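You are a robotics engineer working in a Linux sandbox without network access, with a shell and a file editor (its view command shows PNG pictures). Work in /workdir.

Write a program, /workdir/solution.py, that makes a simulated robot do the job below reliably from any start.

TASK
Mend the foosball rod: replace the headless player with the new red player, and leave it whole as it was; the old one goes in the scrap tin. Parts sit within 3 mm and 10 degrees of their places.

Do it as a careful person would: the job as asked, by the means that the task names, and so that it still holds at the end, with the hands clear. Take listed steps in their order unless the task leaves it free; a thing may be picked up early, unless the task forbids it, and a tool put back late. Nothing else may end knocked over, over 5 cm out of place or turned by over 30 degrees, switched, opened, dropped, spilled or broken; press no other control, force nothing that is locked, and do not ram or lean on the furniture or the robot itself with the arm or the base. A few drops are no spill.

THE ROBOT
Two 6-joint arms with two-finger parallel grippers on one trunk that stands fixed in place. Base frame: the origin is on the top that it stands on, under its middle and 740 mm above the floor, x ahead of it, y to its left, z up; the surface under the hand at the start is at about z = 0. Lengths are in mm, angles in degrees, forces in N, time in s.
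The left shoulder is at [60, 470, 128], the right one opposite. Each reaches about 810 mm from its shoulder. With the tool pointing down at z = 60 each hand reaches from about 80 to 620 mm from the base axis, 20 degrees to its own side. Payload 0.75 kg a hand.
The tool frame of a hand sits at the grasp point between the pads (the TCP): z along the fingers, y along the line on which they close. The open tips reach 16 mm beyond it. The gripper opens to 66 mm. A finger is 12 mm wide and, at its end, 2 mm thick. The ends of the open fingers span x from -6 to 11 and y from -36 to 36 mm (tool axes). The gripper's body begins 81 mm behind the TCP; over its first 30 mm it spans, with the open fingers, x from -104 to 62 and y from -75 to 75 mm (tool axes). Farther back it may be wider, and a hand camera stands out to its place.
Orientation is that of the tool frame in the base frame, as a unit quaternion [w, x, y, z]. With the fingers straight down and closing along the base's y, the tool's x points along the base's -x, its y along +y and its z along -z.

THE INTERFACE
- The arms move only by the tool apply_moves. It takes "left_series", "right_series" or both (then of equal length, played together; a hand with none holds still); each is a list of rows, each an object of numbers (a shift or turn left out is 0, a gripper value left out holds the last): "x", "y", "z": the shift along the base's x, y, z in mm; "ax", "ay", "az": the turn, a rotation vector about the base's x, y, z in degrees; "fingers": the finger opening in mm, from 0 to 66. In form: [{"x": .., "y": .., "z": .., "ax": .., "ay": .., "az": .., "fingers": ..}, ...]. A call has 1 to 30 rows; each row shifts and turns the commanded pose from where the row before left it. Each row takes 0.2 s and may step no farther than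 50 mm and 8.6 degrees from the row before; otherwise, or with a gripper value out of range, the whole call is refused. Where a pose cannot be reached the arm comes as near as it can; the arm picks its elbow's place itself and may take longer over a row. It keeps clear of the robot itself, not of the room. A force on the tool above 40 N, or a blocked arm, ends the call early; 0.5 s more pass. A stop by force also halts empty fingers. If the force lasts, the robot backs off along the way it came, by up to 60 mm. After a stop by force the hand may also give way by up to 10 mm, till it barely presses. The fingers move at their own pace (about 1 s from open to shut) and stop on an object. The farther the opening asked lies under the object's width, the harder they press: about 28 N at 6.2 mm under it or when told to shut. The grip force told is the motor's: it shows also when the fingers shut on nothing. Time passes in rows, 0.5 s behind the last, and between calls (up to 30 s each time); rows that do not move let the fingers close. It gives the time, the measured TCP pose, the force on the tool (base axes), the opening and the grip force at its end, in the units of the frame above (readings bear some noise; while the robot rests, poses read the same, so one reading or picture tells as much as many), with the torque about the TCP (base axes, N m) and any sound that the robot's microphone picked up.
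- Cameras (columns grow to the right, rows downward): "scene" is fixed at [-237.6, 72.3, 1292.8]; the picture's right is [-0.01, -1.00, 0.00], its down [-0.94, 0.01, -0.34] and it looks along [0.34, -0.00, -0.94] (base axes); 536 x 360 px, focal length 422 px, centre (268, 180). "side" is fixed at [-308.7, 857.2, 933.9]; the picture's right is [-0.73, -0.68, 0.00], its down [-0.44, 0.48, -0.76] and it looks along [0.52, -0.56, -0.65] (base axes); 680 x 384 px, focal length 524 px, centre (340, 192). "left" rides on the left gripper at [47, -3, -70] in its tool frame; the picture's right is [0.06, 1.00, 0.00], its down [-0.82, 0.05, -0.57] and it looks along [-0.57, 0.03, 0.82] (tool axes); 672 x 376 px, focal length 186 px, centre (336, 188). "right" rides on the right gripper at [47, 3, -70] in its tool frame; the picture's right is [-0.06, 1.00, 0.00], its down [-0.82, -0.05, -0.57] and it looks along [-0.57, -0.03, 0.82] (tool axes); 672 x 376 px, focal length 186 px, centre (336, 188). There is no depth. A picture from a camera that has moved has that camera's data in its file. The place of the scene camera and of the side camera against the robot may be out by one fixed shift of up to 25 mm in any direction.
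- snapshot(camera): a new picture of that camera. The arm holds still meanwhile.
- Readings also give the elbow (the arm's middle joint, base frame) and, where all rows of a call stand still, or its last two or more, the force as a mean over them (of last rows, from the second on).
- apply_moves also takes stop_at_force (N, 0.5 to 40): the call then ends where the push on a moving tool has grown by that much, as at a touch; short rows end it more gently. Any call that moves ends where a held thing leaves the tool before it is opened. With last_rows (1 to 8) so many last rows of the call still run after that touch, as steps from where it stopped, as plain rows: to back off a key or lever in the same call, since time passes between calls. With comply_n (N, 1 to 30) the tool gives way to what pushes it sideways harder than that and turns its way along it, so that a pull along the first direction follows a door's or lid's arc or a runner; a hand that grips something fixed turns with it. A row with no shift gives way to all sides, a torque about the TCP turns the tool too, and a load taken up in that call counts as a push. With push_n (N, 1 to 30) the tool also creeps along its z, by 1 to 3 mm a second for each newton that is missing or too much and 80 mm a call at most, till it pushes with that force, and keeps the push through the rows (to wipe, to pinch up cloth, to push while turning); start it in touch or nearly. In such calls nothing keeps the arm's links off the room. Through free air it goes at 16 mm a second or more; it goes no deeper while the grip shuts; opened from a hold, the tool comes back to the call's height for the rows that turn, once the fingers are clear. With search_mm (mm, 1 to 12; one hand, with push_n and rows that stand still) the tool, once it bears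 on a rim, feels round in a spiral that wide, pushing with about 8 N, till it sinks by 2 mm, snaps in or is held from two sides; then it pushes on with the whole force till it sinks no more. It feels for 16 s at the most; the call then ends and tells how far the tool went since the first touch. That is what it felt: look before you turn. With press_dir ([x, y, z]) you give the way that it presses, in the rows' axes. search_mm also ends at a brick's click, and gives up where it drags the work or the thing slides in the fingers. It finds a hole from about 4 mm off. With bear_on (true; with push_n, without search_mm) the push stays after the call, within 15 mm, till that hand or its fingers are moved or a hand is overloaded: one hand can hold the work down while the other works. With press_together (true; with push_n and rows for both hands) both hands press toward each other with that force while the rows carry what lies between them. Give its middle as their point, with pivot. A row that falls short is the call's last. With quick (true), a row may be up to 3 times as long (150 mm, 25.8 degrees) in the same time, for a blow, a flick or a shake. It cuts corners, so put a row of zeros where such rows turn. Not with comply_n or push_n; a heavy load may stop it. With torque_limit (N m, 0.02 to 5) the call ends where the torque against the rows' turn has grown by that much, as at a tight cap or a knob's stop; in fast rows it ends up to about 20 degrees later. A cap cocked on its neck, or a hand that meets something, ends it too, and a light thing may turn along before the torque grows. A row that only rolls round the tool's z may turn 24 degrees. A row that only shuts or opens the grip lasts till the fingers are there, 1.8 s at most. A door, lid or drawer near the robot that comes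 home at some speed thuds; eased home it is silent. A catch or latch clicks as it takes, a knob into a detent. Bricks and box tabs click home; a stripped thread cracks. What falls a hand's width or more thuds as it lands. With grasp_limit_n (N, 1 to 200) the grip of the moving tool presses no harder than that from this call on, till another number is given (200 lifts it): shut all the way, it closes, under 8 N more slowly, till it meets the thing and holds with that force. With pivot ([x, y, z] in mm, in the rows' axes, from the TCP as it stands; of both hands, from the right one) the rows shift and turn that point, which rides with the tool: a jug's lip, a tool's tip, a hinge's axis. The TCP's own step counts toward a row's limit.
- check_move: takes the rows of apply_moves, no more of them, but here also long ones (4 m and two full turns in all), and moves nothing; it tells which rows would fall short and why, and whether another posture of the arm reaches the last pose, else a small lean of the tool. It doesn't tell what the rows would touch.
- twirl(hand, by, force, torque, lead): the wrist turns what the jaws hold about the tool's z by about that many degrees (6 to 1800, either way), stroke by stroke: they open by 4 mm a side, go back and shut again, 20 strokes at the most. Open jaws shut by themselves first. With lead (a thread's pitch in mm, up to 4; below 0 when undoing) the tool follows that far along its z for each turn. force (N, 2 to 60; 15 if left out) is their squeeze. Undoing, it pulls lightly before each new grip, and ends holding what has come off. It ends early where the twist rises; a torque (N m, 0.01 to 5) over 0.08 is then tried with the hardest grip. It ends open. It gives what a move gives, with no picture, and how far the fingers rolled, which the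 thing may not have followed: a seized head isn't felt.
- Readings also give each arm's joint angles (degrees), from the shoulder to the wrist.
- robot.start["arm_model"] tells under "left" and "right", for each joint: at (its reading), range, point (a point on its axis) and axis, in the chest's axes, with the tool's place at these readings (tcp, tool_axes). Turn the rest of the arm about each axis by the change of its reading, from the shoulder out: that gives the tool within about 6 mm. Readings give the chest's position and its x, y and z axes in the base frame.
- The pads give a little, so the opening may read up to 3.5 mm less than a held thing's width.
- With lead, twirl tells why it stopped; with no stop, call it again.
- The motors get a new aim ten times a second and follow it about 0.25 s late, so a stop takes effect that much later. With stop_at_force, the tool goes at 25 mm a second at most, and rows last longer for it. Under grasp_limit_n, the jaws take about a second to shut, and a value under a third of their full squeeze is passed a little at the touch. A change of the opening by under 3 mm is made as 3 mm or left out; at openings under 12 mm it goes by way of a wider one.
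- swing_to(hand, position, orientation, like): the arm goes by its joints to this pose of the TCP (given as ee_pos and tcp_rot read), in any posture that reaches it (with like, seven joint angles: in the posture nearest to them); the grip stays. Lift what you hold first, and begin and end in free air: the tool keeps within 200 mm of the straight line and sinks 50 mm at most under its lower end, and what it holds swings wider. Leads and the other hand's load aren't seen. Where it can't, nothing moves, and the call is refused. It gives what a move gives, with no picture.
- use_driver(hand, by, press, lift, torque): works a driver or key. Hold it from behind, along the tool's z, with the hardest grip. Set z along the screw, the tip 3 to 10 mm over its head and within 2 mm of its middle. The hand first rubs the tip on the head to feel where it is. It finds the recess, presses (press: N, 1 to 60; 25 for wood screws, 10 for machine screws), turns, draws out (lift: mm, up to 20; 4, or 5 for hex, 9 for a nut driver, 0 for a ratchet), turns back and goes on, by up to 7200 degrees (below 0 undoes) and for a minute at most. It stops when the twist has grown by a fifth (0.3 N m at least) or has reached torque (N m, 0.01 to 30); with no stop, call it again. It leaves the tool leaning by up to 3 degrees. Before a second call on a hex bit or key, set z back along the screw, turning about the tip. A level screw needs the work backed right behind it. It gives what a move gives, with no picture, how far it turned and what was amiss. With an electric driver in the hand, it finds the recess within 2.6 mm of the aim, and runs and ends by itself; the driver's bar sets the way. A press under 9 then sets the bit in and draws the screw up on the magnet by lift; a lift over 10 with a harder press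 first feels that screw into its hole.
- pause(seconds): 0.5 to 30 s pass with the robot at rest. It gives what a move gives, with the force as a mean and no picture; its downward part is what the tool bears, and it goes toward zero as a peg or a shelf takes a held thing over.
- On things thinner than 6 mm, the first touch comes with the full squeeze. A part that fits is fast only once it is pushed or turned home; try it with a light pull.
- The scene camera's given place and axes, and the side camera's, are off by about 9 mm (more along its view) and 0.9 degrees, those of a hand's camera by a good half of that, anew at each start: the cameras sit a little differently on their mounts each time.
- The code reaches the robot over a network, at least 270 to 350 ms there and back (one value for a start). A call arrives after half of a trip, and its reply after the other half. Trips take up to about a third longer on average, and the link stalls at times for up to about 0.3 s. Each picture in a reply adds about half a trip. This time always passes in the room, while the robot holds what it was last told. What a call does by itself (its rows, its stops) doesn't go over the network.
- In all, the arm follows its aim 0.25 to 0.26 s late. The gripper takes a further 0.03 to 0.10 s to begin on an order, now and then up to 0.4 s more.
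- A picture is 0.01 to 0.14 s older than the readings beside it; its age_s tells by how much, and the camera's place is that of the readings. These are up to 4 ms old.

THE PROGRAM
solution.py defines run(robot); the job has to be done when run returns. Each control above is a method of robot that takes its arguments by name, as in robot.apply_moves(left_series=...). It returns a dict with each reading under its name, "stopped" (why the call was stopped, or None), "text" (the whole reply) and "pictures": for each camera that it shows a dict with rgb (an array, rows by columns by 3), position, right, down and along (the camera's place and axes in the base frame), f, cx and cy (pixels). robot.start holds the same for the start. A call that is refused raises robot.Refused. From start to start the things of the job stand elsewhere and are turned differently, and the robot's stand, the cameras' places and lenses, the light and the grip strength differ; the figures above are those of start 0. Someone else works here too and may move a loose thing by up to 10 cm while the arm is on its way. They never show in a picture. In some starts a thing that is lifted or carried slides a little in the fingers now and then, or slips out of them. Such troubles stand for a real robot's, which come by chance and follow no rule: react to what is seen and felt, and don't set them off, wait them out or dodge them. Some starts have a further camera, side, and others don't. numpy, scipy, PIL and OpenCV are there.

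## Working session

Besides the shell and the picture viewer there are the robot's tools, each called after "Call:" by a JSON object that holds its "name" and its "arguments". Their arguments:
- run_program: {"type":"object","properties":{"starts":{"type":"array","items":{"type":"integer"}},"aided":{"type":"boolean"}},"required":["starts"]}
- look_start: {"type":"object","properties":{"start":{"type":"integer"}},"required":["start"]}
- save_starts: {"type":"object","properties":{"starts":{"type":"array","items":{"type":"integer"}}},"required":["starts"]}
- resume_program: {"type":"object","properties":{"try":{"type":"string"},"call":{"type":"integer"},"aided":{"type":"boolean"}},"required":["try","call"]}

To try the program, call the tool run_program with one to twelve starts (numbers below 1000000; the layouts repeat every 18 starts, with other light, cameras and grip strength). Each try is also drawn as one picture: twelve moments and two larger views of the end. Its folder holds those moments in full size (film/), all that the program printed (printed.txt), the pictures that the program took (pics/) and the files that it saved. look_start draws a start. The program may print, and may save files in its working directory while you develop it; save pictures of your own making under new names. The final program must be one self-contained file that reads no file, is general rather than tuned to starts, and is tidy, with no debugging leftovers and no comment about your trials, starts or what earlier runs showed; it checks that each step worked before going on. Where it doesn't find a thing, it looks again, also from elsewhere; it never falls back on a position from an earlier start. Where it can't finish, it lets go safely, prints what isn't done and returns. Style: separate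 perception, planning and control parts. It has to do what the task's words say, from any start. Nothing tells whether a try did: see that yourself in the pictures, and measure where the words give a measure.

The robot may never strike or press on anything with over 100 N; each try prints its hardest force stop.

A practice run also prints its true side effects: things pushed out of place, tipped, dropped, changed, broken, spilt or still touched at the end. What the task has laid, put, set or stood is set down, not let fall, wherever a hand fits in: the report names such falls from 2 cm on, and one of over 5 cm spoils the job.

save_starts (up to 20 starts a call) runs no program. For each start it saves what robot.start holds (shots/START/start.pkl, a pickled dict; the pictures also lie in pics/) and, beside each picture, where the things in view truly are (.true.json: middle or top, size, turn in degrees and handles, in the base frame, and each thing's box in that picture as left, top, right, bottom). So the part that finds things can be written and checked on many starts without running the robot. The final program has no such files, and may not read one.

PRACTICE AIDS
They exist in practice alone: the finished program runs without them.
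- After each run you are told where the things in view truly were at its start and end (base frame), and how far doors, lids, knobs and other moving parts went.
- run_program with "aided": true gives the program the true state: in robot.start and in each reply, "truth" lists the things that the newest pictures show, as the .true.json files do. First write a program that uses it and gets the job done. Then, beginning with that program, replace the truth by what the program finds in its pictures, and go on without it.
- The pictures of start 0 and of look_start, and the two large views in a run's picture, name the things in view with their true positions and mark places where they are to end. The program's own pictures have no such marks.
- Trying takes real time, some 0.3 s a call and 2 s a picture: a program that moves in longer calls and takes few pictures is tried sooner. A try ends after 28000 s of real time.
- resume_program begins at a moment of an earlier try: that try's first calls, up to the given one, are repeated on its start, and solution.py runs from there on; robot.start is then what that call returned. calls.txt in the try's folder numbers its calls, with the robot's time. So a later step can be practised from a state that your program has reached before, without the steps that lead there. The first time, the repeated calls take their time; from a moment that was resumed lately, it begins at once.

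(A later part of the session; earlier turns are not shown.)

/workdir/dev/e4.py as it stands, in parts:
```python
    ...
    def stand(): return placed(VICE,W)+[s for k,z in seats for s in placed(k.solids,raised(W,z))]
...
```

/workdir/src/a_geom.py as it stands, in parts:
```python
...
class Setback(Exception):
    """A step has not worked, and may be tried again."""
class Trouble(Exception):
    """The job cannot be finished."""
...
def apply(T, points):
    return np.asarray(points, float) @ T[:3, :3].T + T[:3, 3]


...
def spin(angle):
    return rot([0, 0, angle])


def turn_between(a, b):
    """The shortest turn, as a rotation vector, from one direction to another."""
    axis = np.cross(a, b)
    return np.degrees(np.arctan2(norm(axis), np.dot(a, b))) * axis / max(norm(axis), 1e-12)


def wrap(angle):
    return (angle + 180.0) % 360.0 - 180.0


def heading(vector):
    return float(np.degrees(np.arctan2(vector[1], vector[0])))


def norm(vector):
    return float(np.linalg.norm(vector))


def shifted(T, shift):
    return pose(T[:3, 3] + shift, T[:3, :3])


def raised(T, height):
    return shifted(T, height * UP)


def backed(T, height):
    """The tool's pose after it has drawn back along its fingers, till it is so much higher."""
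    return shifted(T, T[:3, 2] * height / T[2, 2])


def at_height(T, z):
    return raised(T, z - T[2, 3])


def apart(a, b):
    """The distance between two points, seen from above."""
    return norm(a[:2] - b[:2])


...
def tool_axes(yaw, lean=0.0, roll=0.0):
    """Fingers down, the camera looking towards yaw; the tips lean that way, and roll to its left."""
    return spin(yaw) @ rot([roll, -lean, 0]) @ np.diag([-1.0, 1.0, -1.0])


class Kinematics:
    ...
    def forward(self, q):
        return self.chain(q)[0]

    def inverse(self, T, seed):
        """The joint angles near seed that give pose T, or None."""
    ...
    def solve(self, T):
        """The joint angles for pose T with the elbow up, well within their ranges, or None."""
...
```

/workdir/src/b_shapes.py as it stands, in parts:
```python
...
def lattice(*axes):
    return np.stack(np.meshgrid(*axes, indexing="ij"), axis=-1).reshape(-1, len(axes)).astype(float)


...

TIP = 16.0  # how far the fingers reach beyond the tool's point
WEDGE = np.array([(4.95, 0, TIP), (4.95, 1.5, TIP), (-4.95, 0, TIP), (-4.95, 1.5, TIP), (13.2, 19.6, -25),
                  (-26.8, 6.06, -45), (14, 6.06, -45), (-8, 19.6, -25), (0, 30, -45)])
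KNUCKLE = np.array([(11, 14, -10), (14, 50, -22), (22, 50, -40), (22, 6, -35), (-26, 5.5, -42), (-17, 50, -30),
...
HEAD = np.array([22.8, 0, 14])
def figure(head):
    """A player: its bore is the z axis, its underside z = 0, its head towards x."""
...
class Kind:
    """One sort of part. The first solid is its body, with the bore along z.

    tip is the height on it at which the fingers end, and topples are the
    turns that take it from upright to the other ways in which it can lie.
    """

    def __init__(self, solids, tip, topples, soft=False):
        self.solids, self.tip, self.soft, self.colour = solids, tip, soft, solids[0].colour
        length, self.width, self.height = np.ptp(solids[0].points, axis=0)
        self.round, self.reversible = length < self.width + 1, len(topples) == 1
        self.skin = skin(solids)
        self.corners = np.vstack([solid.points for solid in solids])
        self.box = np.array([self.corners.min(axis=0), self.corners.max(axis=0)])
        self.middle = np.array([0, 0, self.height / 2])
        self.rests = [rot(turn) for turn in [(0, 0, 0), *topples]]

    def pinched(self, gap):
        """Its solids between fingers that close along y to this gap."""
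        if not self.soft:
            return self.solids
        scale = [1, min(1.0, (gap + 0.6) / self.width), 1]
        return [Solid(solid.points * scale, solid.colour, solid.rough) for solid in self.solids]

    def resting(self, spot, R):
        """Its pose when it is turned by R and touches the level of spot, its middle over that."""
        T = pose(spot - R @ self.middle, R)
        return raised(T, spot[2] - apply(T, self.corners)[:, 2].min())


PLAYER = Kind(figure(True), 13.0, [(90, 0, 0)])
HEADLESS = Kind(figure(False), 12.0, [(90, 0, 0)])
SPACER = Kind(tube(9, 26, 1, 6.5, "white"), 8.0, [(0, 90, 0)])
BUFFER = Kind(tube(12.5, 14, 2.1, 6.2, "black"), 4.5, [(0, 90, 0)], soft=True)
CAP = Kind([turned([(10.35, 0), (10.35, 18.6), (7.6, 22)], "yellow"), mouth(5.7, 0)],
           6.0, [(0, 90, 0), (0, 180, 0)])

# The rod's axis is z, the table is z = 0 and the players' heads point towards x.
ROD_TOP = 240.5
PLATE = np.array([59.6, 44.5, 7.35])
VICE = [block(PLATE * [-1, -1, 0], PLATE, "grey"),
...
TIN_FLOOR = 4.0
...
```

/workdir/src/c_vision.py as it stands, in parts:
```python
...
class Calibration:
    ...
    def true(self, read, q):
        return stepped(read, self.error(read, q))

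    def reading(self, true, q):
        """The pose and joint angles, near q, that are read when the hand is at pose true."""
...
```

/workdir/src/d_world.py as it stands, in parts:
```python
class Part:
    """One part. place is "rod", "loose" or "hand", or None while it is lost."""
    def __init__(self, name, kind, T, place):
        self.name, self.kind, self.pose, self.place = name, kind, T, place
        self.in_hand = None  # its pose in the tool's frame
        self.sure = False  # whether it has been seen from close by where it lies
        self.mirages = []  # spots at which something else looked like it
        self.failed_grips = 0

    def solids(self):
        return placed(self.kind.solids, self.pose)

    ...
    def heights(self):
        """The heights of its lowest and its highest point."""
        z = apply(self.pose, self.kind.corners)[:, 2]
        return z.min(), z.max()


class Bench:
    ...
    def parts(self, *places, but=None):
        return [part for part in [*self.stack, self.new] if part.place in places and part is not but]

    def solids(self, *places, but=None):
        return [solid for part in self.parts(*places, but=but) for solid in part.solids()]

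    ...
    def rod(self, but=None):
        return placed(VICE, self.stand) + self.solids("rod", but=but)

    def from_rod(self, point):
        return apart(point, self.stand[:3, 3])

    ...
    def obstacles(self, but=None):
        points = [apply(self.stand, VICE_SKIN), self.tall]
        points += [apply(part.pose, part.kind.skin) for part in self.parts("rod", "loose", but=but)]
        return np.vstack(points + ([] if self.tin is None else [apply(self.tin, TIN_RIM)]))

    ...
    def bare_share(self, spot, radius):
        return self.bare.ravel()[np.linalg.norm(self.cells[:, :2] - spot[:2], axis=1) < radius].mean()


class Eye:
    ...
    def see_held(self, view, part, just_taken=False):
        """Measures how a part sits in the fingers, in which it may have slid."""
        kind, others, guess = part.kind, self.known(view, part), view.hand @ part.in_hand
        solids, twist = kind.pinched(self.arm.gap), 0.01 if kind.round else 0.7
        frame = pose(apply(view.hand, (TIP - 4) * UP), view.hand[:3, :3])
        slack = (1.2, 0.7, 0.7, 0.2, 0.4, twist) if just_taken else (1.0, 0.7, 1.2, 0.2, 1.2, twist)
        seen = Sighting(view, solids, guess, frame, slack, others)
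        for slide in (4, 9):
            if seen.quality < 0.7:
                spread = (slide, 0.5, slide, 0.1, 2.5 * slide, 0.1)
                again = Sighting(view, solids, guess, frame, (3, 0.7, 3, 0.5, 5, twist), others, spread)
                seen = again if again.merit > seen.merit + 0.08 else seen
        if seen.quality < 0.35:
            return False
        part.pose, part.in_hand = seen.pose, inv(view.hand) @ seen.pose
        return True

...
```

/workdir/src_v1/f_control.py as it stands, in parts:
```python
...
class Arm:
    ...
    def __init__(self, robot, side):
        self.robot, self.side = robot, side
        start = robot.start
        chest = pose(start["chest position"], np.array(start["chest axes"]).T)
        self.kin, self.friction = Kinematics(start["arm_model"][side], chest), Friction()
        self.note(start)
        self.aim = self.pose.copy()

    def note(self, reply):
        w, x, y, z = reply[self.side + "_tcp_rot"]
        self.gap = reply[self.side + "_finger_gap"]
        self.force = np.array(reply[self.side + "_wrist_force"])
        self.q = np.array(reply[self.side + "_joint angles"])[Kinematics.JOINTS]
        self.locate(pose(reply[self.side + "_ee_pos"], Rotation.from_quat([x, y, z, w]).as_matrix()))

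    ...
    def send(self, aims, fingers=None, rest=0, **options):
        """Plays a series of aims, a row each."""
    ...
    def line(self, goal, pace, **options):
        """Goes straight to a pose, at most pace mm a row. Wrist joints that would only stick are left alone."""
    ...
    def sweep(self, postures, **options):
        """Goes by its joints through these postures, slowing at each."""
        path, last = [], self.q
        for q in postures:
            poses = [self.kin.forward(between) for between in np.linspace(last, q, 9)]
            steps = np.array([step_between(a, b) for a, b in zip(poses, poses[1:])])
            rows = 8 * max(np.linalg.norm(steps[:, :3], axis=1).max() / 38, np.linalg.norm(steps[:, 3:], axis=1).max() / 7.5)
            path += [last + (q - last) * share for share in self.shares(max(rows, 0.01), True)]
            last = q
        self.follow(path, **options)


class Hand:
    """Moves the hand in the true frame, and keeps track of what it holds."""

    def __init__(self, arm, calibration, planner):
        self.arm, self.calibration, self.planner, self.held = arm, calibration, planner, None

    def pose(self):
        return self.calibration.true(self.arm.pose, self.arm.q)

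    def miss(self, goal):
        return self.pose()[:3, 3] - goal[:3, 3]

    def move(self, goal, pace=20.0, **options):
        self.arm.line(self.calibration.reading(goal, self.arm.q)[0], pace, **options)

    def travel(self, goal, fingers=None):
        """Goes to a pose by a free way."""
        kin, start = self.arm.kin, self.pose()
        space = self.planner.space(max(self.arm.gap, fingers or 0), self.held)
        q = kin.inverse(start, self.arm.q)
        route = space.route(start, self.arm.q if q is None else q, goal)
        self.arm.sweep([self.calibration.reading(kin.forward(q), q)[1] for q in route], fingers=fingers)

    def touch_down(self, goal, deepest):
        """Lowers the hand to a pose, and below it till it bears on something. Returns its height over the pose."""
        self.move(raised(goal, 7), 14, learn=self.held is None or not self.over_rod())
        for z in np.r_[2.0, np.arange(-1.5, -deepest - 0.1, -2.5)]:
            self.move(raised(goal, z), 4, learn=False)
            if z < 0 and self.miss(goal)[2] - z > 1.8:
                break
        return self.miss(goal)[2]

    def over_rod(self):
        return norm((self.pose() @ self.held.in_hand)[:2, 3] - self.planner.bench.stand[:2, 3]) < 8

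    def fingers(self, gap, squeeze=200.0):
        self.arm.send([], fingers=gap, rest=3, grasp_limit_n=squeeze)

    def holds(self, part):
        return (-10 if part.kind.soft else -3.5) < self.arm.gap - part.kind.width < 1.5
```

```bash
cd /workdir; cat solution.py; ls runs; for d in runs/013* runs/014*; do echo == $d; cat $d/printed.txt | cut -c1-220 | head -40; done; grep -n -A14 "STOPPED" runs/012_start16/trace.txt | cut -c1-260 | head -40
```

```text
def run(robot):
    def mv(**k):
        r=robot.apply_moves(**k); print({a:b for a,b in k.items() if a!='left_series'},k['left_series'][0], r['left_finger_gap'], r['left_ee_pos'], r['left_wrist_force'], r['stopped'], [l for l in r['text'].splitlines()[18:] if 'chest' not in l and 'allow' not in l and 'right_' not in l]); return r
    def snap():
        r=robot.snapshot(camera='left')
        print([ (t['centre'],t['foot_top_z'],t['tilt']) for t in r['truth'] if 'cap' in t['name']])
    mv(left_series=[{'z':-2.0},{'x':0},{'x':0}])
    for n in (10,18,24,30):
        r=mv(left_series=[{'x':0}]*8,push_n=n); snap()
    for i in range(4):
        r=mv(left_series=[{'z':-5.0},{'x':0},{'x':0}])
        if r['stopped']: break
    snap()
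    mv(left_series=[{'z':15.0},{'z':15.0},{'z':15.0},{'x':0},{'x':0}])
    snap()
002_start7
003_start10
003_start2
004_start2
005_start2
006_start7
007_start7
010_start2
010_start7
011_start7
012_start0
012_start11
012_start16
012_start3
013_start3
014_start3
== runs/013_start3
[([140.0, 100.0, 239.0], [228.0, 250.0], 0)]
{} {'z': -2.0} 7.8 [148.2, 95.8, 265.2] [3.1, -17.2, 10.4] [2.87, -17.78, 10.03] None []
{} {'z': -2.0} 7.8 [148.2, 96.2, 265.1] [2.2, -17.1, 10.6] [2.28, -17.23, 11.04] None []
{} {'z': -2.0} 7.8 [148.1, 96.7, 264.9] [3.7, -16.7, 12.8] [3.66, -16.96, 12.52] None []
{} {'z': -2.0} 7.8 [148.1, 96.8, 264.9] [3.7, -16.5, 13.6] [3.23, -16.43, 14.49] None []
{} {'z': -2.0} 7.8 [148.1, 96.9, 264.9] [2.8, -15.3, 14.8] [3.09, -15.68, 15.99] None []
{} {'z': -2.0} 7.8 [148.1, 97.2, 264.9] [1.6, -14.7, 16.8] [2.05, -15.88, 17.68] None []
{} {'z': -2.0} 7.8 [148.2, 97.8, 265.1] [3.8, -16.2, 18.9] [3.09, -15.74, 19.39] None []
{} {'z': -2.0} 7.8 [148.2, 98.0, 265.0] [2.9, -14.7, 20.6] [2.78, -15.7, 20.71] None []
{} {'z': -2.0} 7.8 [148.1, 98.2, 265.0] [3.5, -14.9, 23.1] [2.68, -15.38, 22.5] None []
[([140.0, 101.0, 239.0], [228.0, 251.0], 3)]
{} {'z': 15.0} 7.8 [147.1, 101.8, 286.0] [-2.9, 14.9, -12.3] [-3.02, 15.22, -11.04] None []
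[([140.0, 100.0, 239.0], [228.0, 250.0], 0)]
== runs/014_start3
{} {'z': -2.0} 7.8 [148.3, 95.6, 264.9] [2.4, -16.9, 10.1] None []
{'push_n': 10} {'x': 0} 7.8 [148.3, 97.6, 264.9] [1.3, -15.9, 21.1] None []
[([140.0, 101.0, 239.0], [228.0, 251.0], 2)]
{'push_n': 18} {'x': 0} 7.8 [148.2, 98.8, 264.1] [2.2, -13.3, 29.8] None ['heard: snap']
[([140.0, 101.0, 238.0], [227.0, 250.0], 3)]
{'push_n': 24} {'x': 0} 7.8 [148.3, 98.8, 264.0] [-0.5, 0.7, -2.3] stopped in row 5 (left hand): the force on the tool passed its limit at 40 N (the readings are from after the stop); the commanded pose is now the measur
[([140.0, 100.0, 238.0], [227.0, 250.0], 2)]
{'push_n': 30} {'x': 0} 7.8 [148.2, 100.4, 264.4] [-3.2, 11.0, -8.7] stopped in row 7 (left hand): the force on the tool passed its limit at 40 N (the readings are from after the stop); the commanded pose is now the meas
[([140.0, 100.0, 238.0], [227.0, 249.0], 0)]
{} {'z': -5.0} 7.8 [148.3, 99.4, 264.2] [-0.1, -6.5, 14.7] None ['stops so far: 2, the hardest at 40 N']
{} {'z': -5.0} 7.8 [148.2, 99.6, 264.2] [1.0, -8.7, 20.1] None ['stops so far: 2, the hardest at 40 N']
{} {'z': -5.0} 7.8 [148.1, 99.9, 264.3] [2.2, -6.5, 23.8] None ['stops so far: 2, the hardest at 40 N']
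{} {'z': -5.0} 7.8 [148.0, 100.3, 264.3] [1.2, -7.3, 29.2] None ['stops so far: 2, the hardest at 40 N']
[([140.0, 100.0, 238.0], [227.0, 249.0], 0)]
{} {'z': 15.0} 7.8 [147.7, 101.3, 291.1] [-3.4, 14.1, -11.0] None ['stops so far: 2, the hardest at 40 N']
[([140.0, 100.0, 238.0], [227.0, 249.0], 0)]
92:[ 65  135.3 c   21] STOPPED time_s: 135.3
93-left_ee_pos: [191.8, 149.9, 277.2]
94-left_tcp_rot: [-0.006, 0.714, 0.7, -0.004]
95-left_wrist_force: [0.6, -2.0, 2.2]
96-left_wrist_torque: [0.11, 0.16, 0.01]
97-left_finger_gap: 0.0
98-left_finger_force: 23.6
99-left_joint angles: [67.3, -1.5, 0.0, 82.4, 0.6, 99.6, -23.8]
100-left_elbow: [80.1, 421.9, 429.1]
101-right_ee_pos: [300.2, -470.0, 326.5]
102-right_tcp_rot: [-0.004, -0.002, 1.0, -0.001]
103-right_wrist_fo
104-[ 65  135.3 c   21] move! Setback the arm stopped: stopped in row 10 (left hand): the held thing left the tool; the commanded pose is now the measured one
105-[ 65  135.3 c   21] take! Setback the arm stopped: stopped in row 10 (left hand): the held thing left the tool; the commanded pose is now the measured one
106-[ 65  135.3 c   21] recover> ==== upper spacer hand [192.3 152.3 157.8] yaw -91.0 tilt 0.3
```

```bash
cd /workdir; python3 - <<'E'
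import pickle,glob
for d in sorted(glob.glob('runs/01[02]*')):
    try: L=pickle.load(open(d+'/log.pkl','rb'))
    except Exception as e: print(d,e); continue
    print(d,len(L))
    for i,(n,k,r) in enumerate(L):
        if r.get('heard') or r.get('stopped') or r.get('refused'): print('  ',i,repr(r.get('heard')),r.get('stopped'),r.get('refused'))
print(L[5][2].keys())
print(L[0][2]['arm_model']['left']['range'])
E
sed -n 1,60p runs/012_start3/trace.txt | cut -c1-230
```

```text
runs/010_start2 253
   17 'pop' None None
runs/010_start7 258
   17 'pop' None None
runs/012_start0 90
   17 'pop' None None
runs/012_start11 138
   17 'pop' None None
runs/012_start16 70
   17 'pop' None None
   65 None stopped in row 10 (left hand): the held thing left the tool; the commanded pose is now the measured one None
runs/012_start3 224
   17 'pop' None None
dict_keys(['stopped', 'text', 'time_s', 'left_ee_pos', 'left_tcp_rot', 'left_wrist_force', 'left_wrist_torque', 'left_finger_gap', 'left_finger_force', 'left_joint angles', 'left_elbow', 'right_ee_pos', 'right_tcp_rot', 'right_wrist_force', 'right_wrist_torque', 'right_finger_gap', 'right_finger_force', 'right_joint angles', 'right_elbow', "left joints allow a turn about the tool's z of", 'chest position', 'chest axes', 'truth', 'pictures'])
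[[-175.0, 175.0], [-104.0, 70.0], [0.0, 0.0], [2.0, 178.0], [-175.0, 175.0], [-105.0, 126.0], [-175.0, 175.0]]
[  1    8.2 c    5] travel< goal [141.5 112.9 320. ] yaw 89.9 tilt 0.0 miss [-1.   1.1  0.4] rot [-0.2  0.4 -0. ] F [ 1.1 -0.3  5. ] gap 66.1
[  2    8.2 c    7] anchor< True [ 0.  -0.   0.1 -0.8  1.4  0. ] q 0.89 n 347
[  3   12.9 c    7] travel< goal [174.1 123.5 300. ] yaw 50.3 tilt 0.0 miss [-0.1  2.2  5.7] rot [-0.2  0.4 -0.1] F [  2.8 -14.3  10.4] gap 66.1
[  4   12.9 c    7] anchor< True [ 0.5  2.3  0.4 -0.3  0.6  0. ] q 0.88 n 387
[  5   18.8 c    7] travel< goal [125.1  97.6 320. ] yaw -174.7 tilt 0.0 miss [-3.5 -0.7  0.6] rot [ 0.2 -0.3  0. ] F [ -1.3  13.5 -10.7] gap 66.1
[  6   18.8 c    7] anchor< True [-3.5 -2.2  0.3  0.1  0.8 -0. ] q 0.94 n 439
[  7   22.2 c    7] travel< goal [131.8 119.6 295. ] yaw 140.3 tilt 0.0 miss [1.  0.3 1.8] rot [-0.5 -0.7 -0. ] F [  2.1 -15.5  10.9] gap 66.1
[  8   22.2 c    7] anchor< True [-0.3  0.3  0.2  0.1  0.  -0. ] q 0.88 n 412
[  9   25.6 c    7] travel< goal [152.2 130.3 285. ] yaw 95.3 tilt 0.0 miss [-2.8 -1.1  0.6] rot [-0.4  0.9 -0.3] F [  2.1 -15.7   9.3] gap 66.1
[ 10   25.6 c    8] anchor< True [ 0.1 -0.2  0.7  0.   0.  -0. ] q 0.89 n 379
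[ 10   25.6 c    8] see_tin< True [ 185.6 -181.4   -1.2] yaw 89.5 tilt 0.0
[ 10   25.6 c   13] survey< stand [133.4  94.    0. ] yaw -90.4 tilt 0.0 tin [ 185.6 -181.4   -1.2] yaw 89.5 tilt 0.0 new [261.1  59.1  -0.3] yaw -51.0 tilt 0.0 mountq 0.98
[ 10   25.6 c   13] take> ==== end cap rod [133.4  94.  227. ] yaw -90.4 tilt 0.0
[ 11   33.5 c   13] travel< goal [133.4  94.  289. ] yaw 89.6 tilt 0.0 miss [ 1.9  0.4 -1. ] rot [0.2 0.4 0.1] F [ -2.4  17.1 -13.4] gap 42.9
[ 12   33.5 c   14] anchor< True [ 0.3 -0.1 -0.5  0.   0.  -0. ] q 0.94 n 377
[ 12   33.5 c   14] see_on_rod< True [133.4  94.  227.2] yaw -90.4 tilt 0.0 q 0.98 sc 0.99 body 0.99 shown 1.00
[ 13   36.5 c   14] move< goal [133.4  94.  249. ] miss [ 0.8  0.5 -1.1] rot [0.3 0.2 0.3] F [  3.5 -17.8   8.2] gap 42.9
[ 14   36.5 c   14] anchor< True [-0.   0.2 -0.  -0.  -0.   0. ] q 0.92 n 462
[ 14   36.5 c   14] see_on_rod< True [133.4  93.8 227.3] yaw -90.4 tilt 0.0 q 0.84 sc 0.98 body 0.99 shown 1.00
[ 15   39.1 c   14] fingers< 0 -> 20.0 at [133.3  94.8 247.7] F [  2.4 -16.    7.8]
[ 16   39.1 c   14] see_held< True in_hand [-1.2 -0.1 20.3] rot [-0.  -0.5  0. ] pose [133.4  94.1 227. ] yaw -90.5 tilt 0.1 q 0.83 sc 0.92 body 0.96 shown 1.00
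[ 17   41.8 c   14] TEXT heard: pop
[ 17   41.8 c   14] move< goal [133.5  95.1 282.8] miss [-0.2 -0.4 -4. ] rot [ 0.6  0.3 -0.1] F [ -3.8  12.8 -12.5] gap 20.0
[ 17   41.8 c   14] park> ==== end cap hand [133.4  94.1 227. ] yaw -90.5 tilt 0.1
[ 18   46.3 c   15] travel< goal [253.5 175.   75.3] yaw 89.6 tilt 0.5 miss [-0.3  2.7  1.1] rot [-0.3  0.3 -0.3] F [ 1.  -2.6  6. ] gap 20.0
[ 19   46.3 c   15] anchor< False [0. 0. 0. 0. 0. 0.] None
[ 19   46.3 c   15] see_held< True in_hand [-1.9  0.  21. ] rot [-0. -1.  0.] pose [253.4 175.9  54.2] yaw -90.7 tilt 0.5 q 0.89 sc 0.93 body 0.93 shown 1.00
[ 19   46.3 c   15] sees_bare< True
[ 20   49.0 c   15] move< goal [253.4 175.6  28.1] miss [-0.3  1.2 -0.6] rot [-0.1  0.4 -0.2] F [ 0.9 -1.3  5.2] gap 20.0
[ 21   50.5 c   15] move< goal [253.4 175.6  23.1] miss [-0.   0.8 -0.7] rot [ 0.   0.5 -0.1] F [ 0.8 -0.9  5.8] gap 20.0
[ 22   51.7 c   15] move< goal [253.4 175.6  19.6] miss [-0.3  0.4  1.7] rot [ 0.   0.5 -0. ] F [-0.1  1.  12.3] gap 20.0
[ 23   53.2 c   15] move< goal [253.4 175.6  17.1] miss [ 0.7 -0.7  4. ] rot [-0.3  0.3  0. ] F [ 0.6  0.7 18.6] gap 20.0
[ 24   55.1 c   15] fingers< 42.7 -> 42.9 at [253.6 175.5  16.7] F [ 2.4 -2.2  5. ]
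[ 25   57.1 c   15] move< goal [253.6 175.5  71. ] miss [-1.5  1.8  1.2] rot [ 0.4  0.  -0.1] F [-0.5  0.8 -9.2] gap 42.9
[ 26   57.1 c   15] anchor< False [0. 0. 0. 0. 0. 0.] None
[ 26   57.1 c   15] see_on_table< True [254.3 173.5  -0.9] yaw -90.3 tilt 0.0 q 0.94 sc 0.98 body 0.99 shown 1.00
[ 26   57.1 c   15] take> ==== upper buffer rod [133.4  94.  212. ] yaw -90.4 tilt 0.0
[ 27   62.3 c   16] travel< goal [133.4  94.  280.5] yaw 89.6 tilt 0.0 miss [-2.3 -1.6 -0.7] rot [-0.   0.9 -0.1] F [-2.  12.7 -6.5] gap 47.0
[ 28   62.3 c   16] anchor< True [ 0.  -0.1  0.   0.  -0.   0. ] q 0.93 n 352
[ 28   62.3 c   16] see_on_rod< True [133.4  94.3 211.9] yaw -90.4 tilt 0.0 q 1.00 sc 0.93 body 0.93 shown 0.76
[ 29   65.4 c   16] move< goal [133.4  94.  232.5] miss [-0.7  0.3 -1.5] rot [-0.2  0.2  0.1] F [  4.7 -16.8   7.3] gap 47.0
[ 30   65.4 c   16] anchor< True [-0.1 -0.3 -0.2  0.  -0.  -0. ] q 0.91 n 446
[ 30   65.4 c   16] see_on_rod< True [133.4  94.6 212.2] yaw -90.4 tilt 0.0 q 0.99 sc 0.95 body 0.95 shown 0.79
[ 31   67.9 c   16] fingers< 0 -> 23.8 at [132.7  94.5 230.9] F [  3.8 -15.2   4.9]
[ 32   67.9 c   16] see_held< True in_hand [ 0.1 -0.2 17.9] rot [ 0.  -0.1 -0. ] pose [132.8  95.1 212.9] yaw -90.3 tilt 0.3 q 0.98 sc 0.97 body 0.97 shown 0.79
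[ 33   70.8 c   16] move< goal [132.9  94.9 280.5] miss [-0.1  0.6 -1.8] rot [ 0.3  0.1 -0. ] F [ 0.1  9.4 -5.6] gap 23.8
[ 33   70.8 c   16] park> ==== upper buffer hand [132.8  95.1 212.9] yaw -90.3 tilt 0.3
[ 35   80.1 c   17] travel< goal [ -6.8 154.1  72.9] yaw -90.4 tilt 0.1 miss [-0.5 -0.8  0.5] rot [ 1.  -1.5 -0.2] F [ 0.  -3.3  6.4] gap 23.8
[ 36   80.1 c   18] anchor< True [-0.8 -2.3 -0.2  0.3 -0.4  0.1] q 0.78 n 360
[ 36   80.1 c   18] see_held< True in_hand [ 0.1 -0.3 17.5] rot [ 0.  -0.1  0. ] pose [ -7.3 150.8  55.5] yaw 89.5 tilt 2.4 q 1.00 sc 0.94 body 0.94 shown 1.00
[ 36   80.1 c   18] sees_bare< True
[ 37   82.8 c   18] move< goal [ -6.8 154.2  24.5] miss [-3.4  2.5  1.9] rot [ 0.5 -0.6 -0.4] F [-2.1 -2.6  6.9] gap 23.8
[ 38   84.3 c   18] move< goal [ -6.8 154.2  19.5] miss [-1.5  1.5  0.7] rot [ 0.5 -0.2  0.2] F [-1.  -3.2  6.6] gap 23.8
[ 39   85.7 c   18] move< goal [ -6.8 154.2  16. ] miss [-1.5  1.7  3.9] rot [ 0.4 -0.2  0.2] F [-1.2  2.  19.5] gap 23.8
[ 40   87.4 c   18] fingers< 47.0 -> 46.7 at [ -8.4 155.5  16.3] F [-0.8 -4.4  9. ]
[ 41   89.5 c   18] move< goal [ -8.4 155.5  71. ] miss [0.7 0.7 2.1] rot [ 0.7 -0.2 -0. ] F [  0.6   1.  -10.2] gap 46.7
[ 42   89.5 c   18] anchor< True [-0.1 -0.  -0.1  0.  -0.1 -0. ] q 0.70 n 378
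[ 42   89.5 c   18] see_on_table< True [ -7.4 156.5   0.5] yaw 89.8 tilt 0.0 q 1.00 sc 0.96 body 0.96 shown 1.00
[ 42   89.5 c   18] take> ==== top player rod [133.4  94.  184. ] yaw -90.4 tilt 0.0
[ 44   99.0 c   18] travel< goal [133.4  94.  280.5] yaw 89.6 tilt 0.0 miss [-1.4  1.3 -1.3] rot [0.2 0.8 0.1] F [-1.7 15.4 -9.5] gap 40.9
```

```bash
cd /workdir; python3 - <<'E'
import re
p='src/b_shapes.py'; s=open(p).read()
s=s.replace('''        return raised(T, spot[2] - apply(T, self.corners)[:, 2].min())
''','''        return raised(T, spot[2] - apply(T, self.corners)[:, 2].min())

    def ups(self, R, near):
        """With its axes at R, the directions that point up in the ways that it can rest; upright comes first."""
        bore = R[:, 2]
        side = near - (near @ bore) * bore
        return [bore, -bore, *([side / max(norm(side), 1e-9)] if self.round else [R[:, 1], -R[:, 1]])]

    def settled(self, spot, R):
        """The pose in which it comes to rest on spot when it is let go with its axes at R."""
        up = max(self.ups(R, UP), key=lambda direction: direction[2])
        return self.resting(spot, rot(turn_between(up, UP)) @ R)
''')
s=s.replace('''TIP = 16.0  # how far the fingers reach beyond the tool's point
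''','''TIP = 16.0  # how far the fingers reach beyond the tool's point
PINCH = 12.0  # where along them they bear on a part
''')
s=s.replace('''    tip is the height on it at which the fingers end, and topples are the
    turns that take it from upright to the other ways in which it can lie.
    """

    def __init__(self, solids, tip, topples, soft=False):
        self.solids, self.tip, self.soft, self.colour = solids, tip, soft, solids[0].colour''','''    pinch is the height on it at which it is gripped, and topples are the
    turns that take it from upright to the other ways in which it can lie.
    """

    def __init__(self, solids, pinch, topples, soft=False):
        self.solids, self.pinch, self.soft, self.colour = solids, pinch, soft, solids[0].colour''')
s=s.replace('Kind(figure(True), 13.0,','Kind(figure(True), 17.0,').replace('Kind(figure(False), 12.0,','Kind(figure(False), 16.0,')
s=s.replace('"white"), 8.0,','"white"), 12.0,').replace('"black"), 4.5,','"black"), 8.5,').replace('           6.0, [(0, 90, 0), (0, 180, 0)])','           10.0, [(0, 90, 0), (0, 180, 0)])')
open(p,'w').write(s)
p='src/d_world.py'; s=open(p).read()
s=s.replace('apply(view.hand, (TIP - 4) * UP)','apply(view.hand, PINCH * UP)')
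s=s.replace('''        self.in_hand = None  # its pose in the tool's frame
''','''        self.grip = self.in_hand = None  # how it was taken, and its pose in the tool's frame
''')
open(p,'w').write(s)
E
cat > src/e_plan.py <<'E'


# ======================================================================
# Planning
# ======================================================================

PALM = np.array([[(-21, -76, -111), (21, 76, -81)], [(21, -25, -100), (62, 25, -74)],
                 [(-40, -27, -145), (20, 27, -92)], [(-106, -30, -148), (-52, 30, -103)],
                 [(-36, -36, -236), (36, 36, -138)]], float)
PALM_CORNERS = np.vstack([lattice(*box.T) for box in PALM])
HOVER = 55.0  # from how high over its place the hand comes down to the table


def hand_boxes(gap):
    """The hand as boxes in the tool's frame, each a low and a high corner."""
    finger = [(6, 5, 2, TIP), (11, 11, -14, 2), (19, 21, -36, -14), (26, 29, -81, -36)]
    return np.vstack([PALM, [np.sort([(-x, side * gap / 2, low), (x, side * (gap / 2 + y), high)], axis=0)
                             for x, y, low, high in finger for side in (-1, 1)]])


def lowest_finger(T, gap):
    return min(apply(T, (WEDGE + [0, gap / 2, 0]) * [1, side, 1])[:, 2].min() for side in (-1, 1))


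def from_boxes(points, boxes):
    out = np.abs(points[:, None] - boxes.mean(axis=1)) - (boxes[:, 1] - boxes[:, 0]) / 2
    return np.linalg.norm(np.maximum(out, 0), axis=2).min(axis=1)


def from_segment(points, a, b):
    along = np.clip((points - a) @ (b - a) / ((b - a) @ (b - a)), 0, 1)
    return np.linalg.norm(points - a - along[:, None] * (b - a), axis=1)


class Space:
    """Tells how much room the arm has among the things, at one opening and with one load."""

    def __init__(self, kin, obstacles, gap, held=None):
        self.kin, self.obstacles, self.boxes, self.held = kin, obstacles, hand_boxes(gap), held
        x, y, _ = kin.shoulder
        plate = [(x + 85 * np.cos(a), y + 85 * np.sin(a), 0, 18) for a in np.arange(24) * np.pi / 12]
        column = [(x, y, z, 52) for z in range(20, 140, 25)]
        mast = [(0, 0, z, 52 if z < 110 else 26) for z in range(20, 620, 25)]
        self.own = np.array(plate + column + mast, float)

    def room(self, T, q):
        shoulder, elbow, wrist = self.kin.chain(q)[2][[1, 2, 4]]
        links = min(from_segment(self.obstacles, *link).min() for link in ((shoulder, elbow), (elbow, wrist))) - 42
        near = self.obstacles[np.linalg.norm(self.obstacles - apply(T, -100 * UP), axis=1) < 215]
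        balls = np.vstack([np.c_[near, np.ones(len(near))], self.own,
                           np.c_[np.linspace(shoulder, elbow, 8), np.full(8, 28.0)]])
        points = apply(inv(T), balls[:, :3])
        distance = from_boxes(points, self.boxes)
        if self.held is not None:
            load = from_boxes(apply(inv(self.held.in_hand), points), self.held.kind.box[None])
            distance = np.minimum(distance, load)
        return min(links, (distance - balls[:, 3]).min(), apply(T, PALM_CORNERS)[:, 2].min(), 60.0)

    def room_at(self, T):
        q = self.kin.solve(T)
        return -1.0 if q is None else self.room(T, q)

    def room_down_to(self, T):
        """The least room on the way along the fingers down to pose T."""
        least = 60.0
        for share in (0, 1, 0.3, 0.6):
            least = min(least, self.room_at(backed(T, share * HOVER)))
            if least <= 0:
                break
        return least

    def route(self, start, q_start, goal):
        """Joint angles, the last for pose goal, between which the arm can sweep freely."""
        q_goal = self.kin.solve(goal)
        if q_goal is None or self.room(goal, q_goal) <= 0:
            raise Setback("a pose is out of the arm's reach")
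        ends = [(start[:3, 3], self.room(start, q_start)), (goal[:3, 3], self.room(goal, q_goal))]
        floor = min(start[2, 3], goal[2, 3], 85) - 3

        def free(a, b, slope):
            for q in np.linspace(a, b, int(self.way(a, b) / 14) + 2):
                T = self.kin.forward(q)
                need = min(28, *(room - 2 + slope * norm(T[:3, 3] - end) for end, room in ends))
                if T[2, 3] < floor or self.room(T, q) < need:
                    return False
            return True

        if free(q_start, q_goal, 0.25):
            return [q_goal]
        for slope in (0.25, 0.1, 0.03):
            nodes = np.array([q_start, q_goal, *self.stopovers(q_start, q_goal)])
            cost, checked = self.way(nodes[:, None], nodes) + 40, set()
            for _ in range(150):
                before = dijkstra(cost, indices=1, return_predecessors=True)[1]
                if before[0] < 0:
                    break
                chain = [0]
                while chain[-1] != 1:
                    chain.append(before[chain[-1]])
                for i, j in zip(chain, chain[1:]):
                    if (i, j) not in checked and not free(nodes[i], nodes[j], slope):
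                        cost[i, j] = cost[j, i] = np.inf
                        break
                    checked.add((i, j))
                else:
                    return list(nodes[chain[1:]])
        raise Setback("there is no free way for the arm")

    @staticmethod
    def way(a, b):
        """About how far the hand moves between two sets of joint angles."""
        return np.linalg.norm((a - b) * [7, 7, 6, 3, 3, 2], axis=-1)

    def stopovers(self, q_start, q_goal):
        """Roomy postures above, beside and between the two ends of a way."""
        poses = [at_height(self.kin.forward(q), z) for q in (q_start, q_goal) for z in (110, 200, 270, 300, 330)]
        for share in np.clip(RANDOM.uniform(-0.6, 1.6, 70), 0, 1):
            T = self.kin.forward(q_start + share * (q_goal - q_start))
            T = shifted(T, [*RANDOM.uniform(-110, 110, 2), 0])
            poses.append(at_height(T, RANDOM.uniform(min(T[2, 3], 300), 345)))
        postures = [(T, self.kin.solve(T)) for T in poses]
        return [q for T, q in postures if q is not None and self.room(T, q) > 22]


class Grip:
    """A way to take a part at a point. With a twist, the closing fingers turn the part by that much."""

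    def __init__(self, part, point, axes, width, spare=22.0, twist=0.0):
        self.width, self.gap, self.twist = width, width + spare + abs(twist) / 2, twist
        self.pose = pose(point, spin(twist) @ axes) @ pose(-PINCH * UP)
        self.on_part = inv(part.pose) @ self.pose
        self.across = part.pose[:3, :3].T @ axes[:, 1]

    def closed(self, H):
        """The pose H of the part in the hand, once the fingers have centred and straightened it."""
        pinch = apply(H @ self.on_part, PINCH * UP)
        turn = rot(turn_between(H[:3, :3] @ self.across, [0, 1, 0]))
        return pose(pinch * [1, 0, 1], turn) @ pose(-pinch) @ H


def slant(kind, bore):
    """The angle by which a hand has to lean for a part to stand upright, if its bore lies so in the tool's frame."""
    angle = norm(turn_between(bore, -UP))
    return min(angle, 180 - angle) if kind.reversible else angle


class Planner:
    """Chooses grips, places and lookouts for one arm."""

    def __init__(self, kin, bench):
        self.kin, self.bench = kin, bench

    def space(self, gap, but=None):
        return Space(self.kin, self.bench.obstacles(but), gap, None if but else self.bench.held())

    def outward(self, spot):
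        return heading(spot - self.kin.shoulder)

    def distance(self, spot):
        return apart(spot, self.kin.shoulder)

    def facing(self):
        """The hand's yaw for work on the rod."""
        yaw = heading(self.bench.stand[:3, 0])
        return yaw if abs(wrap(yaw - self.outward(self.bench.stand[:3, 3]))) < 90 else wrap(yaw + 180)

    def over_rod(self, T):
        """Pose T, raised so far that the palm stays over the end of the rod."""
        end = apply(self.bench.stand, lattice((-4, 4), (-4, 4), (ROD_TOP - 20, ROD_TOP)))
        while from_boxes(apply(inv(T), end), PALM).min() < 2:
            T = raised(T, 0.5)
        return T

    def suits_rod(self, kind, H):
        """Whether a part that has pose H in the hand can go on the rod without a new grip."""
        yaw = heading((self.bench.stand @ inv(H))[:3, 1]) - 90
        return slant(kind, H[:3, 2]) < 10 and (kind.round or abs(wrap(yaw - self.facing())) < 45)

    # ---- Taking

    def grip_options(self, part):
        """All ways to take a loose part."""
        kind, bore, middle = part.kind, part.pose[:3, 2], part.middle()
        if abs(bore[2]) > 0.7:
            point = np.r_[middle[:2], part.heights()[0] + kind.pinch]
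            yaws = self.facing() + np.arange(0, 360, 30) if kind.round else heading(part.pose[:3, 0]) + np.r_[0, 180]
            return [Grip(part, point, tool_axes(yaw, lean), kind.width, twist=twist) for yaw in yaws
                    for lean in (0, 15, -15, 28, -28, 42, -38) for twist in ([0] if kind.round else [0, 20, -20])]
        if kind.round:
            return [Grip(part, middle, tool_axes(heading(bore) + turn, lean), kind.width)
                    for turn in (0, 180) for lean in (45, 38, -38, -30, 20, 0)]
        yaws = heading(part.pose[:3, 0]) + np.r_[0, 180]
        grips = [Grip(part, middle, tool_axes(yaw, lean), kind.height) for yaw in yaws for lean in (0, 25, -25)]
        if kind is PLAYER:
            head = apply(part.pose, HEAD)
            grips += [Grip(part, head, tool_axes(yaw, 0, roll), 18.4, 10) for yaw in yaws for roll in (12, -12)]
        return grips

    def awkwardness(self, part, grip, for_rod):
        H = inv(grip.on_part)
        tilt = slant(part.kind, H[:3, 2]) if for_rod else norm(turn_between(grip.pose[:3, 2], -UP))
        yaw = wrap(heading(grip.pose[:3, 1]) - 90 - self.outward(part.middle()))
        regrasp = for_rod and not self.suits_rod(part.kind, grip.closed(H))
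        return 10 * regrasp + tilt / 4 + abs(yaw) / 50 + abs(grip.twist) / 2.5

    def grips(self, part, for_rod, limit=np.inf):
        """The grips for a part that have room and are less awkward than limit, the handiest first."""
        if part.place == "rod":
            grip = Grip(part, apply(part.pose, part.kind.pinch * UP), tool_axes(self.facing()), part.kind.width)
            grip.pose = self.over_rod(grip.pose)
            return [grip] if self.kin.solve(at_height(grip.pose, ROD_TOP + 50)) is not None else []
        options = [(self.awkwardness(part, grip, for_rod), grip) for grip in self.grip_options(part)]
        floor, ranked = part.heights()[0], []
        for cost, grip in sorted(options, key=lambda option: option[0]):
            if cost < limit and lowest_finger(grip.pose, grip.gap) > floor + 1:
                room = self.space(grip.gap, but=part).room_down_to(grip.pose)
                if room > 4:
                    ranked.append((cost + 2 * max(0.0, 14 - room), grip))
                    ranked.sort(key=lambda entry: entry[0])
                    limit = min(limit, ranked[0][0] + 4)
        return [grip for cost, grip in ranked if cost < limit]

    # ---- Setting down

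    def stances(self, part, upright):
        """Leans of the hand at which a held part comes to rest when let go; if asked, upright first."""
        kind, R = part.kind, part.in_hand[:3, :3]
        turns = [turn_between(up, -UP) for up in kind.ups(R, -UP)]
        for turn in turns[:upright] + sorted(turns[upright:], key=norm):
            for shortfall in (0, 8, 15, 22, 28):
                lean = rot(turn * max(0.0, 1 - shortfall / max(norm(turn), 1e-9)))
                T = kind.resting(np.zeros(3), tool_axes(0) @ lean @ R) @ inv(part.in_hand)
                if T[2, 2] < -0.6 and lowest_finger(T, part.grip.gap) > 0.5 and apply(T, PALM_CORNERS)[:, 2].min() > 13:
                    yield lean
                    break

    def spots(self, part, taker):
        """Bare spots on the table near the vice, handy for this arm and for the taker, the best first."""
        bench, vice = self.bench, self.bench.stand[:3, 3]
        loose = [other.middle() for other in bench.parts("loose")]

        def cost(spot):
            crowding = sum(max(0.0, 105 - apart(spot, other)) for other in loose)
            crowding += sum(max(0.0, 190 - apart(spot, other)) for other in (np.zeros(3), self.kin.shoulder))
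            stretch = max(abs(planner.distance(spot) - 360) for planner in (self, taker))
            return bench.from_rod(spot) + stretch + 1.5 * crowding + 150 * (1 - bench.bare_share(spot, 110))

        spots = [vice + [x, y, 0] for x, y in lattice(*[range(-300, 301, 25)] * 2) if 100 < np.hypot(x, y) < 300]
        spots = [spot for spot in spots if bench.bare_share(spot, 35 if part.kind.round else 65) > 0.95
                 and max(self.distance(spot), taker.distance(spot)) < 570
                 and all(apart(spot, other) > 60 for other in bench.taken + loose)]
        return sorted(spots, key=cost)[:40]

    def parking(self, part, taker, for_rod):
        """The pose at which to let a held part go on the table, such that the taker gets a good grip on it."""
        kind, space, spots = part.kind, self.space(part.grip.gap), self.spots(part, taker)
        turns = sorted(range(-150, 181, 30), key=abs)
        for lean in self.stances(part, for_rod):
            for least, limit in ((24, 5), (12, 9), (12, 26), (8, np.inf)):
                for spot, turn in itertools.product(spots, turns):
                    R = tool_axes(self.facing() + turn) @ lean @ part.in_hand[:3, :3]
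                    T = kind.resting(spot, R)
                    if (space.room_down_to(T @ inv(part.in_hand)) > least
                            and taker.grips(Part(part.name, kind, kind.settled(spot, R), "loose"), for_rod, limit)):
                        return T
        raise Trouble(f"there is no room on the table for the {part.name}")

    def scrapping(self, part):
        """The pose at which to let a held part go on the floor of the tin."""
        kind, space, tin = part.kind, self.space(part.grip.gap), self.bench.tin
        lean, options = next(self.stances(part, False), np.eye(3)), []
        for turn, x in itertools.product(range(-90, 91, 15), (0, -15, 15)):
            R = tool_axes(self.outward(tin[:3, 3]) + turn) @ lean @ part.in_hand[:3, :3]
            T = kind.resting(apply(tin, [x, 0, TIN_FLOOR]) - R @ (kind.box.mean(axis=0) - kind.middle) * [1, 1, 0], R)
            options.append((min(space.room_down_to(T @ inv(part.in_hand)), 28) - abs(turn) / 30 - abs(x) / 30, T))
        merit, T = max(options, key=lambda option: option[0])
        if merit < 4:
            raise Setback("the hand finds no room at the scrap tin")
        return T

    # ---- Looking

    def lookout(self, target, yaws, heights):
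        """A pose from which the camera looks down on target, or None."""
        space, outward = self.space(66), self.outward(target)
        for back, yaw, z in itertools.product((30, 110, 200, 280), yaws, heights):
            for way in (yaw, yaw + np.clip(wrap(outward - yaw), -40, 40)):
                T = pose([*(target - spin(way) @ [back, 0, 0])[:2], z], tool_axes(yaw))
                if back < z + 100 and space.room_at(T) > 25:
                    return T
        return None

    def lookouts(self, targets, heights, turns=(0,)):
        """Lookouts on these places, from each of these sides."""
        for target, turn in itertools.product(targets, turns):
            T = self.lookout(target, self.outward(target) + turn + np.array([0, 30, -30, 70, -70]), heights)
            if T is not None:
                yield T

    def all_over(self):
        """Places that cover the table within reach."""
        inward = -np.sign(self.kin.shoulder[1])
        fans = ((270, (100, 55, 10)), (480, (-15, 15, 45, 75, 100)))
        return [self.kin.shoulder + spin(inward * angle) @ [out, 0, 0] for out, angles in fans for angle in angles]
E
python3 - <<'E'
p='/workdir/src/f_control.py'; s=open(p).read()
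s=s.replace('''        self.note(start)
        self.aim = self.pose.copy()
''','''        self.sounds = ""
        self.note(start)
        self.aim = self.pose.copy()
''')
s=s.replace('''        self.force = np.array(reply[self.side + "_wrist_force"])
''','''        self.force = np.array(reply[self.side + "_wrist_force"])
        self.sounds += str(reply.get("heard") or "")
''')
s=s.replace('''            rows = 8 * max(np.linalg.norm(steps[:, :3], axis=1).max() / 38, np.linalg.norm(steps[:, 3:], axis=1).max() / 7.5)
''','''            rows = 8 * (np.linalg.norm(steps.reshape(-1, 2, 3), axis=2) / [38, 7.5]).max()
''')
i=s.index('class Hand:')
s=s[:i]+'''class Hand:
    """Moves the hand in the true frame."""

    def __init__(self, arm, calibration, planner):
        self.arm, self.calibration, self.planner, self.bench = arm, calibration, planner, planner.bench

    def pose(self):
        return self.calibration.true(self.arm.pose, self.arm.q)

    def miss(self, goal):
        return self.pose()[:3, 3] - goal[:3, 3]

    def move(self, goal, pace=20.0, **options):
        options.setdefault("learn", not self.threaded())
        self.arm.line(self.calibration.reading(goal, self.arm.q)[0], pace, **options)

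    def travel(self, goal, fingers=None):
        """Goes to a pose by a free way."""
        kin, start = self.arm.kin, self.pose()
        q = kin.inverse(start, self.arm.q)
        route = self.planner.space(max(self.arm.gap, fingers or 0)).route(start, self.arm.q if q is None else q, goal)
        self.arm.sweep([self.calibration.reading(kin.forward(q), q)[1] for q in route], fingers=fingers)

    def threaded(self):
        """Whether the hand holds a part that is on the rod."""
        held = self.bench.held()
        if held is None:
            return False
        mouth = (self.pose() @ held.in_hand)[:3, 3]
        return self.bench.from_rod(mouth) < 8 and mouth[2] < ROD_TOP

    def rise(self):
        """Draws back till fingers and load are over the rod, or over the parts on the table."""
        now, held = self.pose(), self.bench.held()
        tips = apply(now, TIP * UP)
        lowest = tips[2] if held is None else apply(now @ held.in_hand, held.kind.corners)[:, 2].min()
        at_rod = self.bench.from_rod(tips) < 30
        height = (ROD_TOP + (22 if held else 30) if at_rod else HOVER) - lowest
        if height < 3:
            return
        goal, pace = (raised if at_rod else backed)(now, height), 12 if self.threaded() else 20
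        for extra in (0, 15, 30):
            self.move(raised(goal, extra), pace)
            if self.miss(goal)[2] > -12:
                return
        raise Setback("the hand is stuck")

    def touch_down(self, goal, deepest):
        """Lowers the hand to a pose, and below it till it bears on something."""
        self.move(raised(goal, 7), 14)
        for z in np.r_[2.0, np.arange(-1.5, -deepest - 0.1, -2.5)]:
            self.move(raised(goal, z), 4, learn=False)
            if z < 0 and self.miss(goal)[2] - z > 1.8:
                break

    def press(self, top, steps, sound):
        """Presses straight down on what it touches at pose top, harder at each step, till it hears this sound."""
        for step in steps:
            if sound in self.arm.sounds or self.miss(top)[2] < -8:
                break
            drift = self.miss(top) * [1, 1, 0]
            self.arm.send([shifted(self.arm.aim, -step * UP - 0.5 * drift)], rest=1)

    def fingers(self, gap, squeeze=200.0):
        self.arm.send([], fingers=gap, rest=3, grasp_limit_n=squeeze)
'''
open(p,'w').write(s)
E
```

```text
(no output)
```

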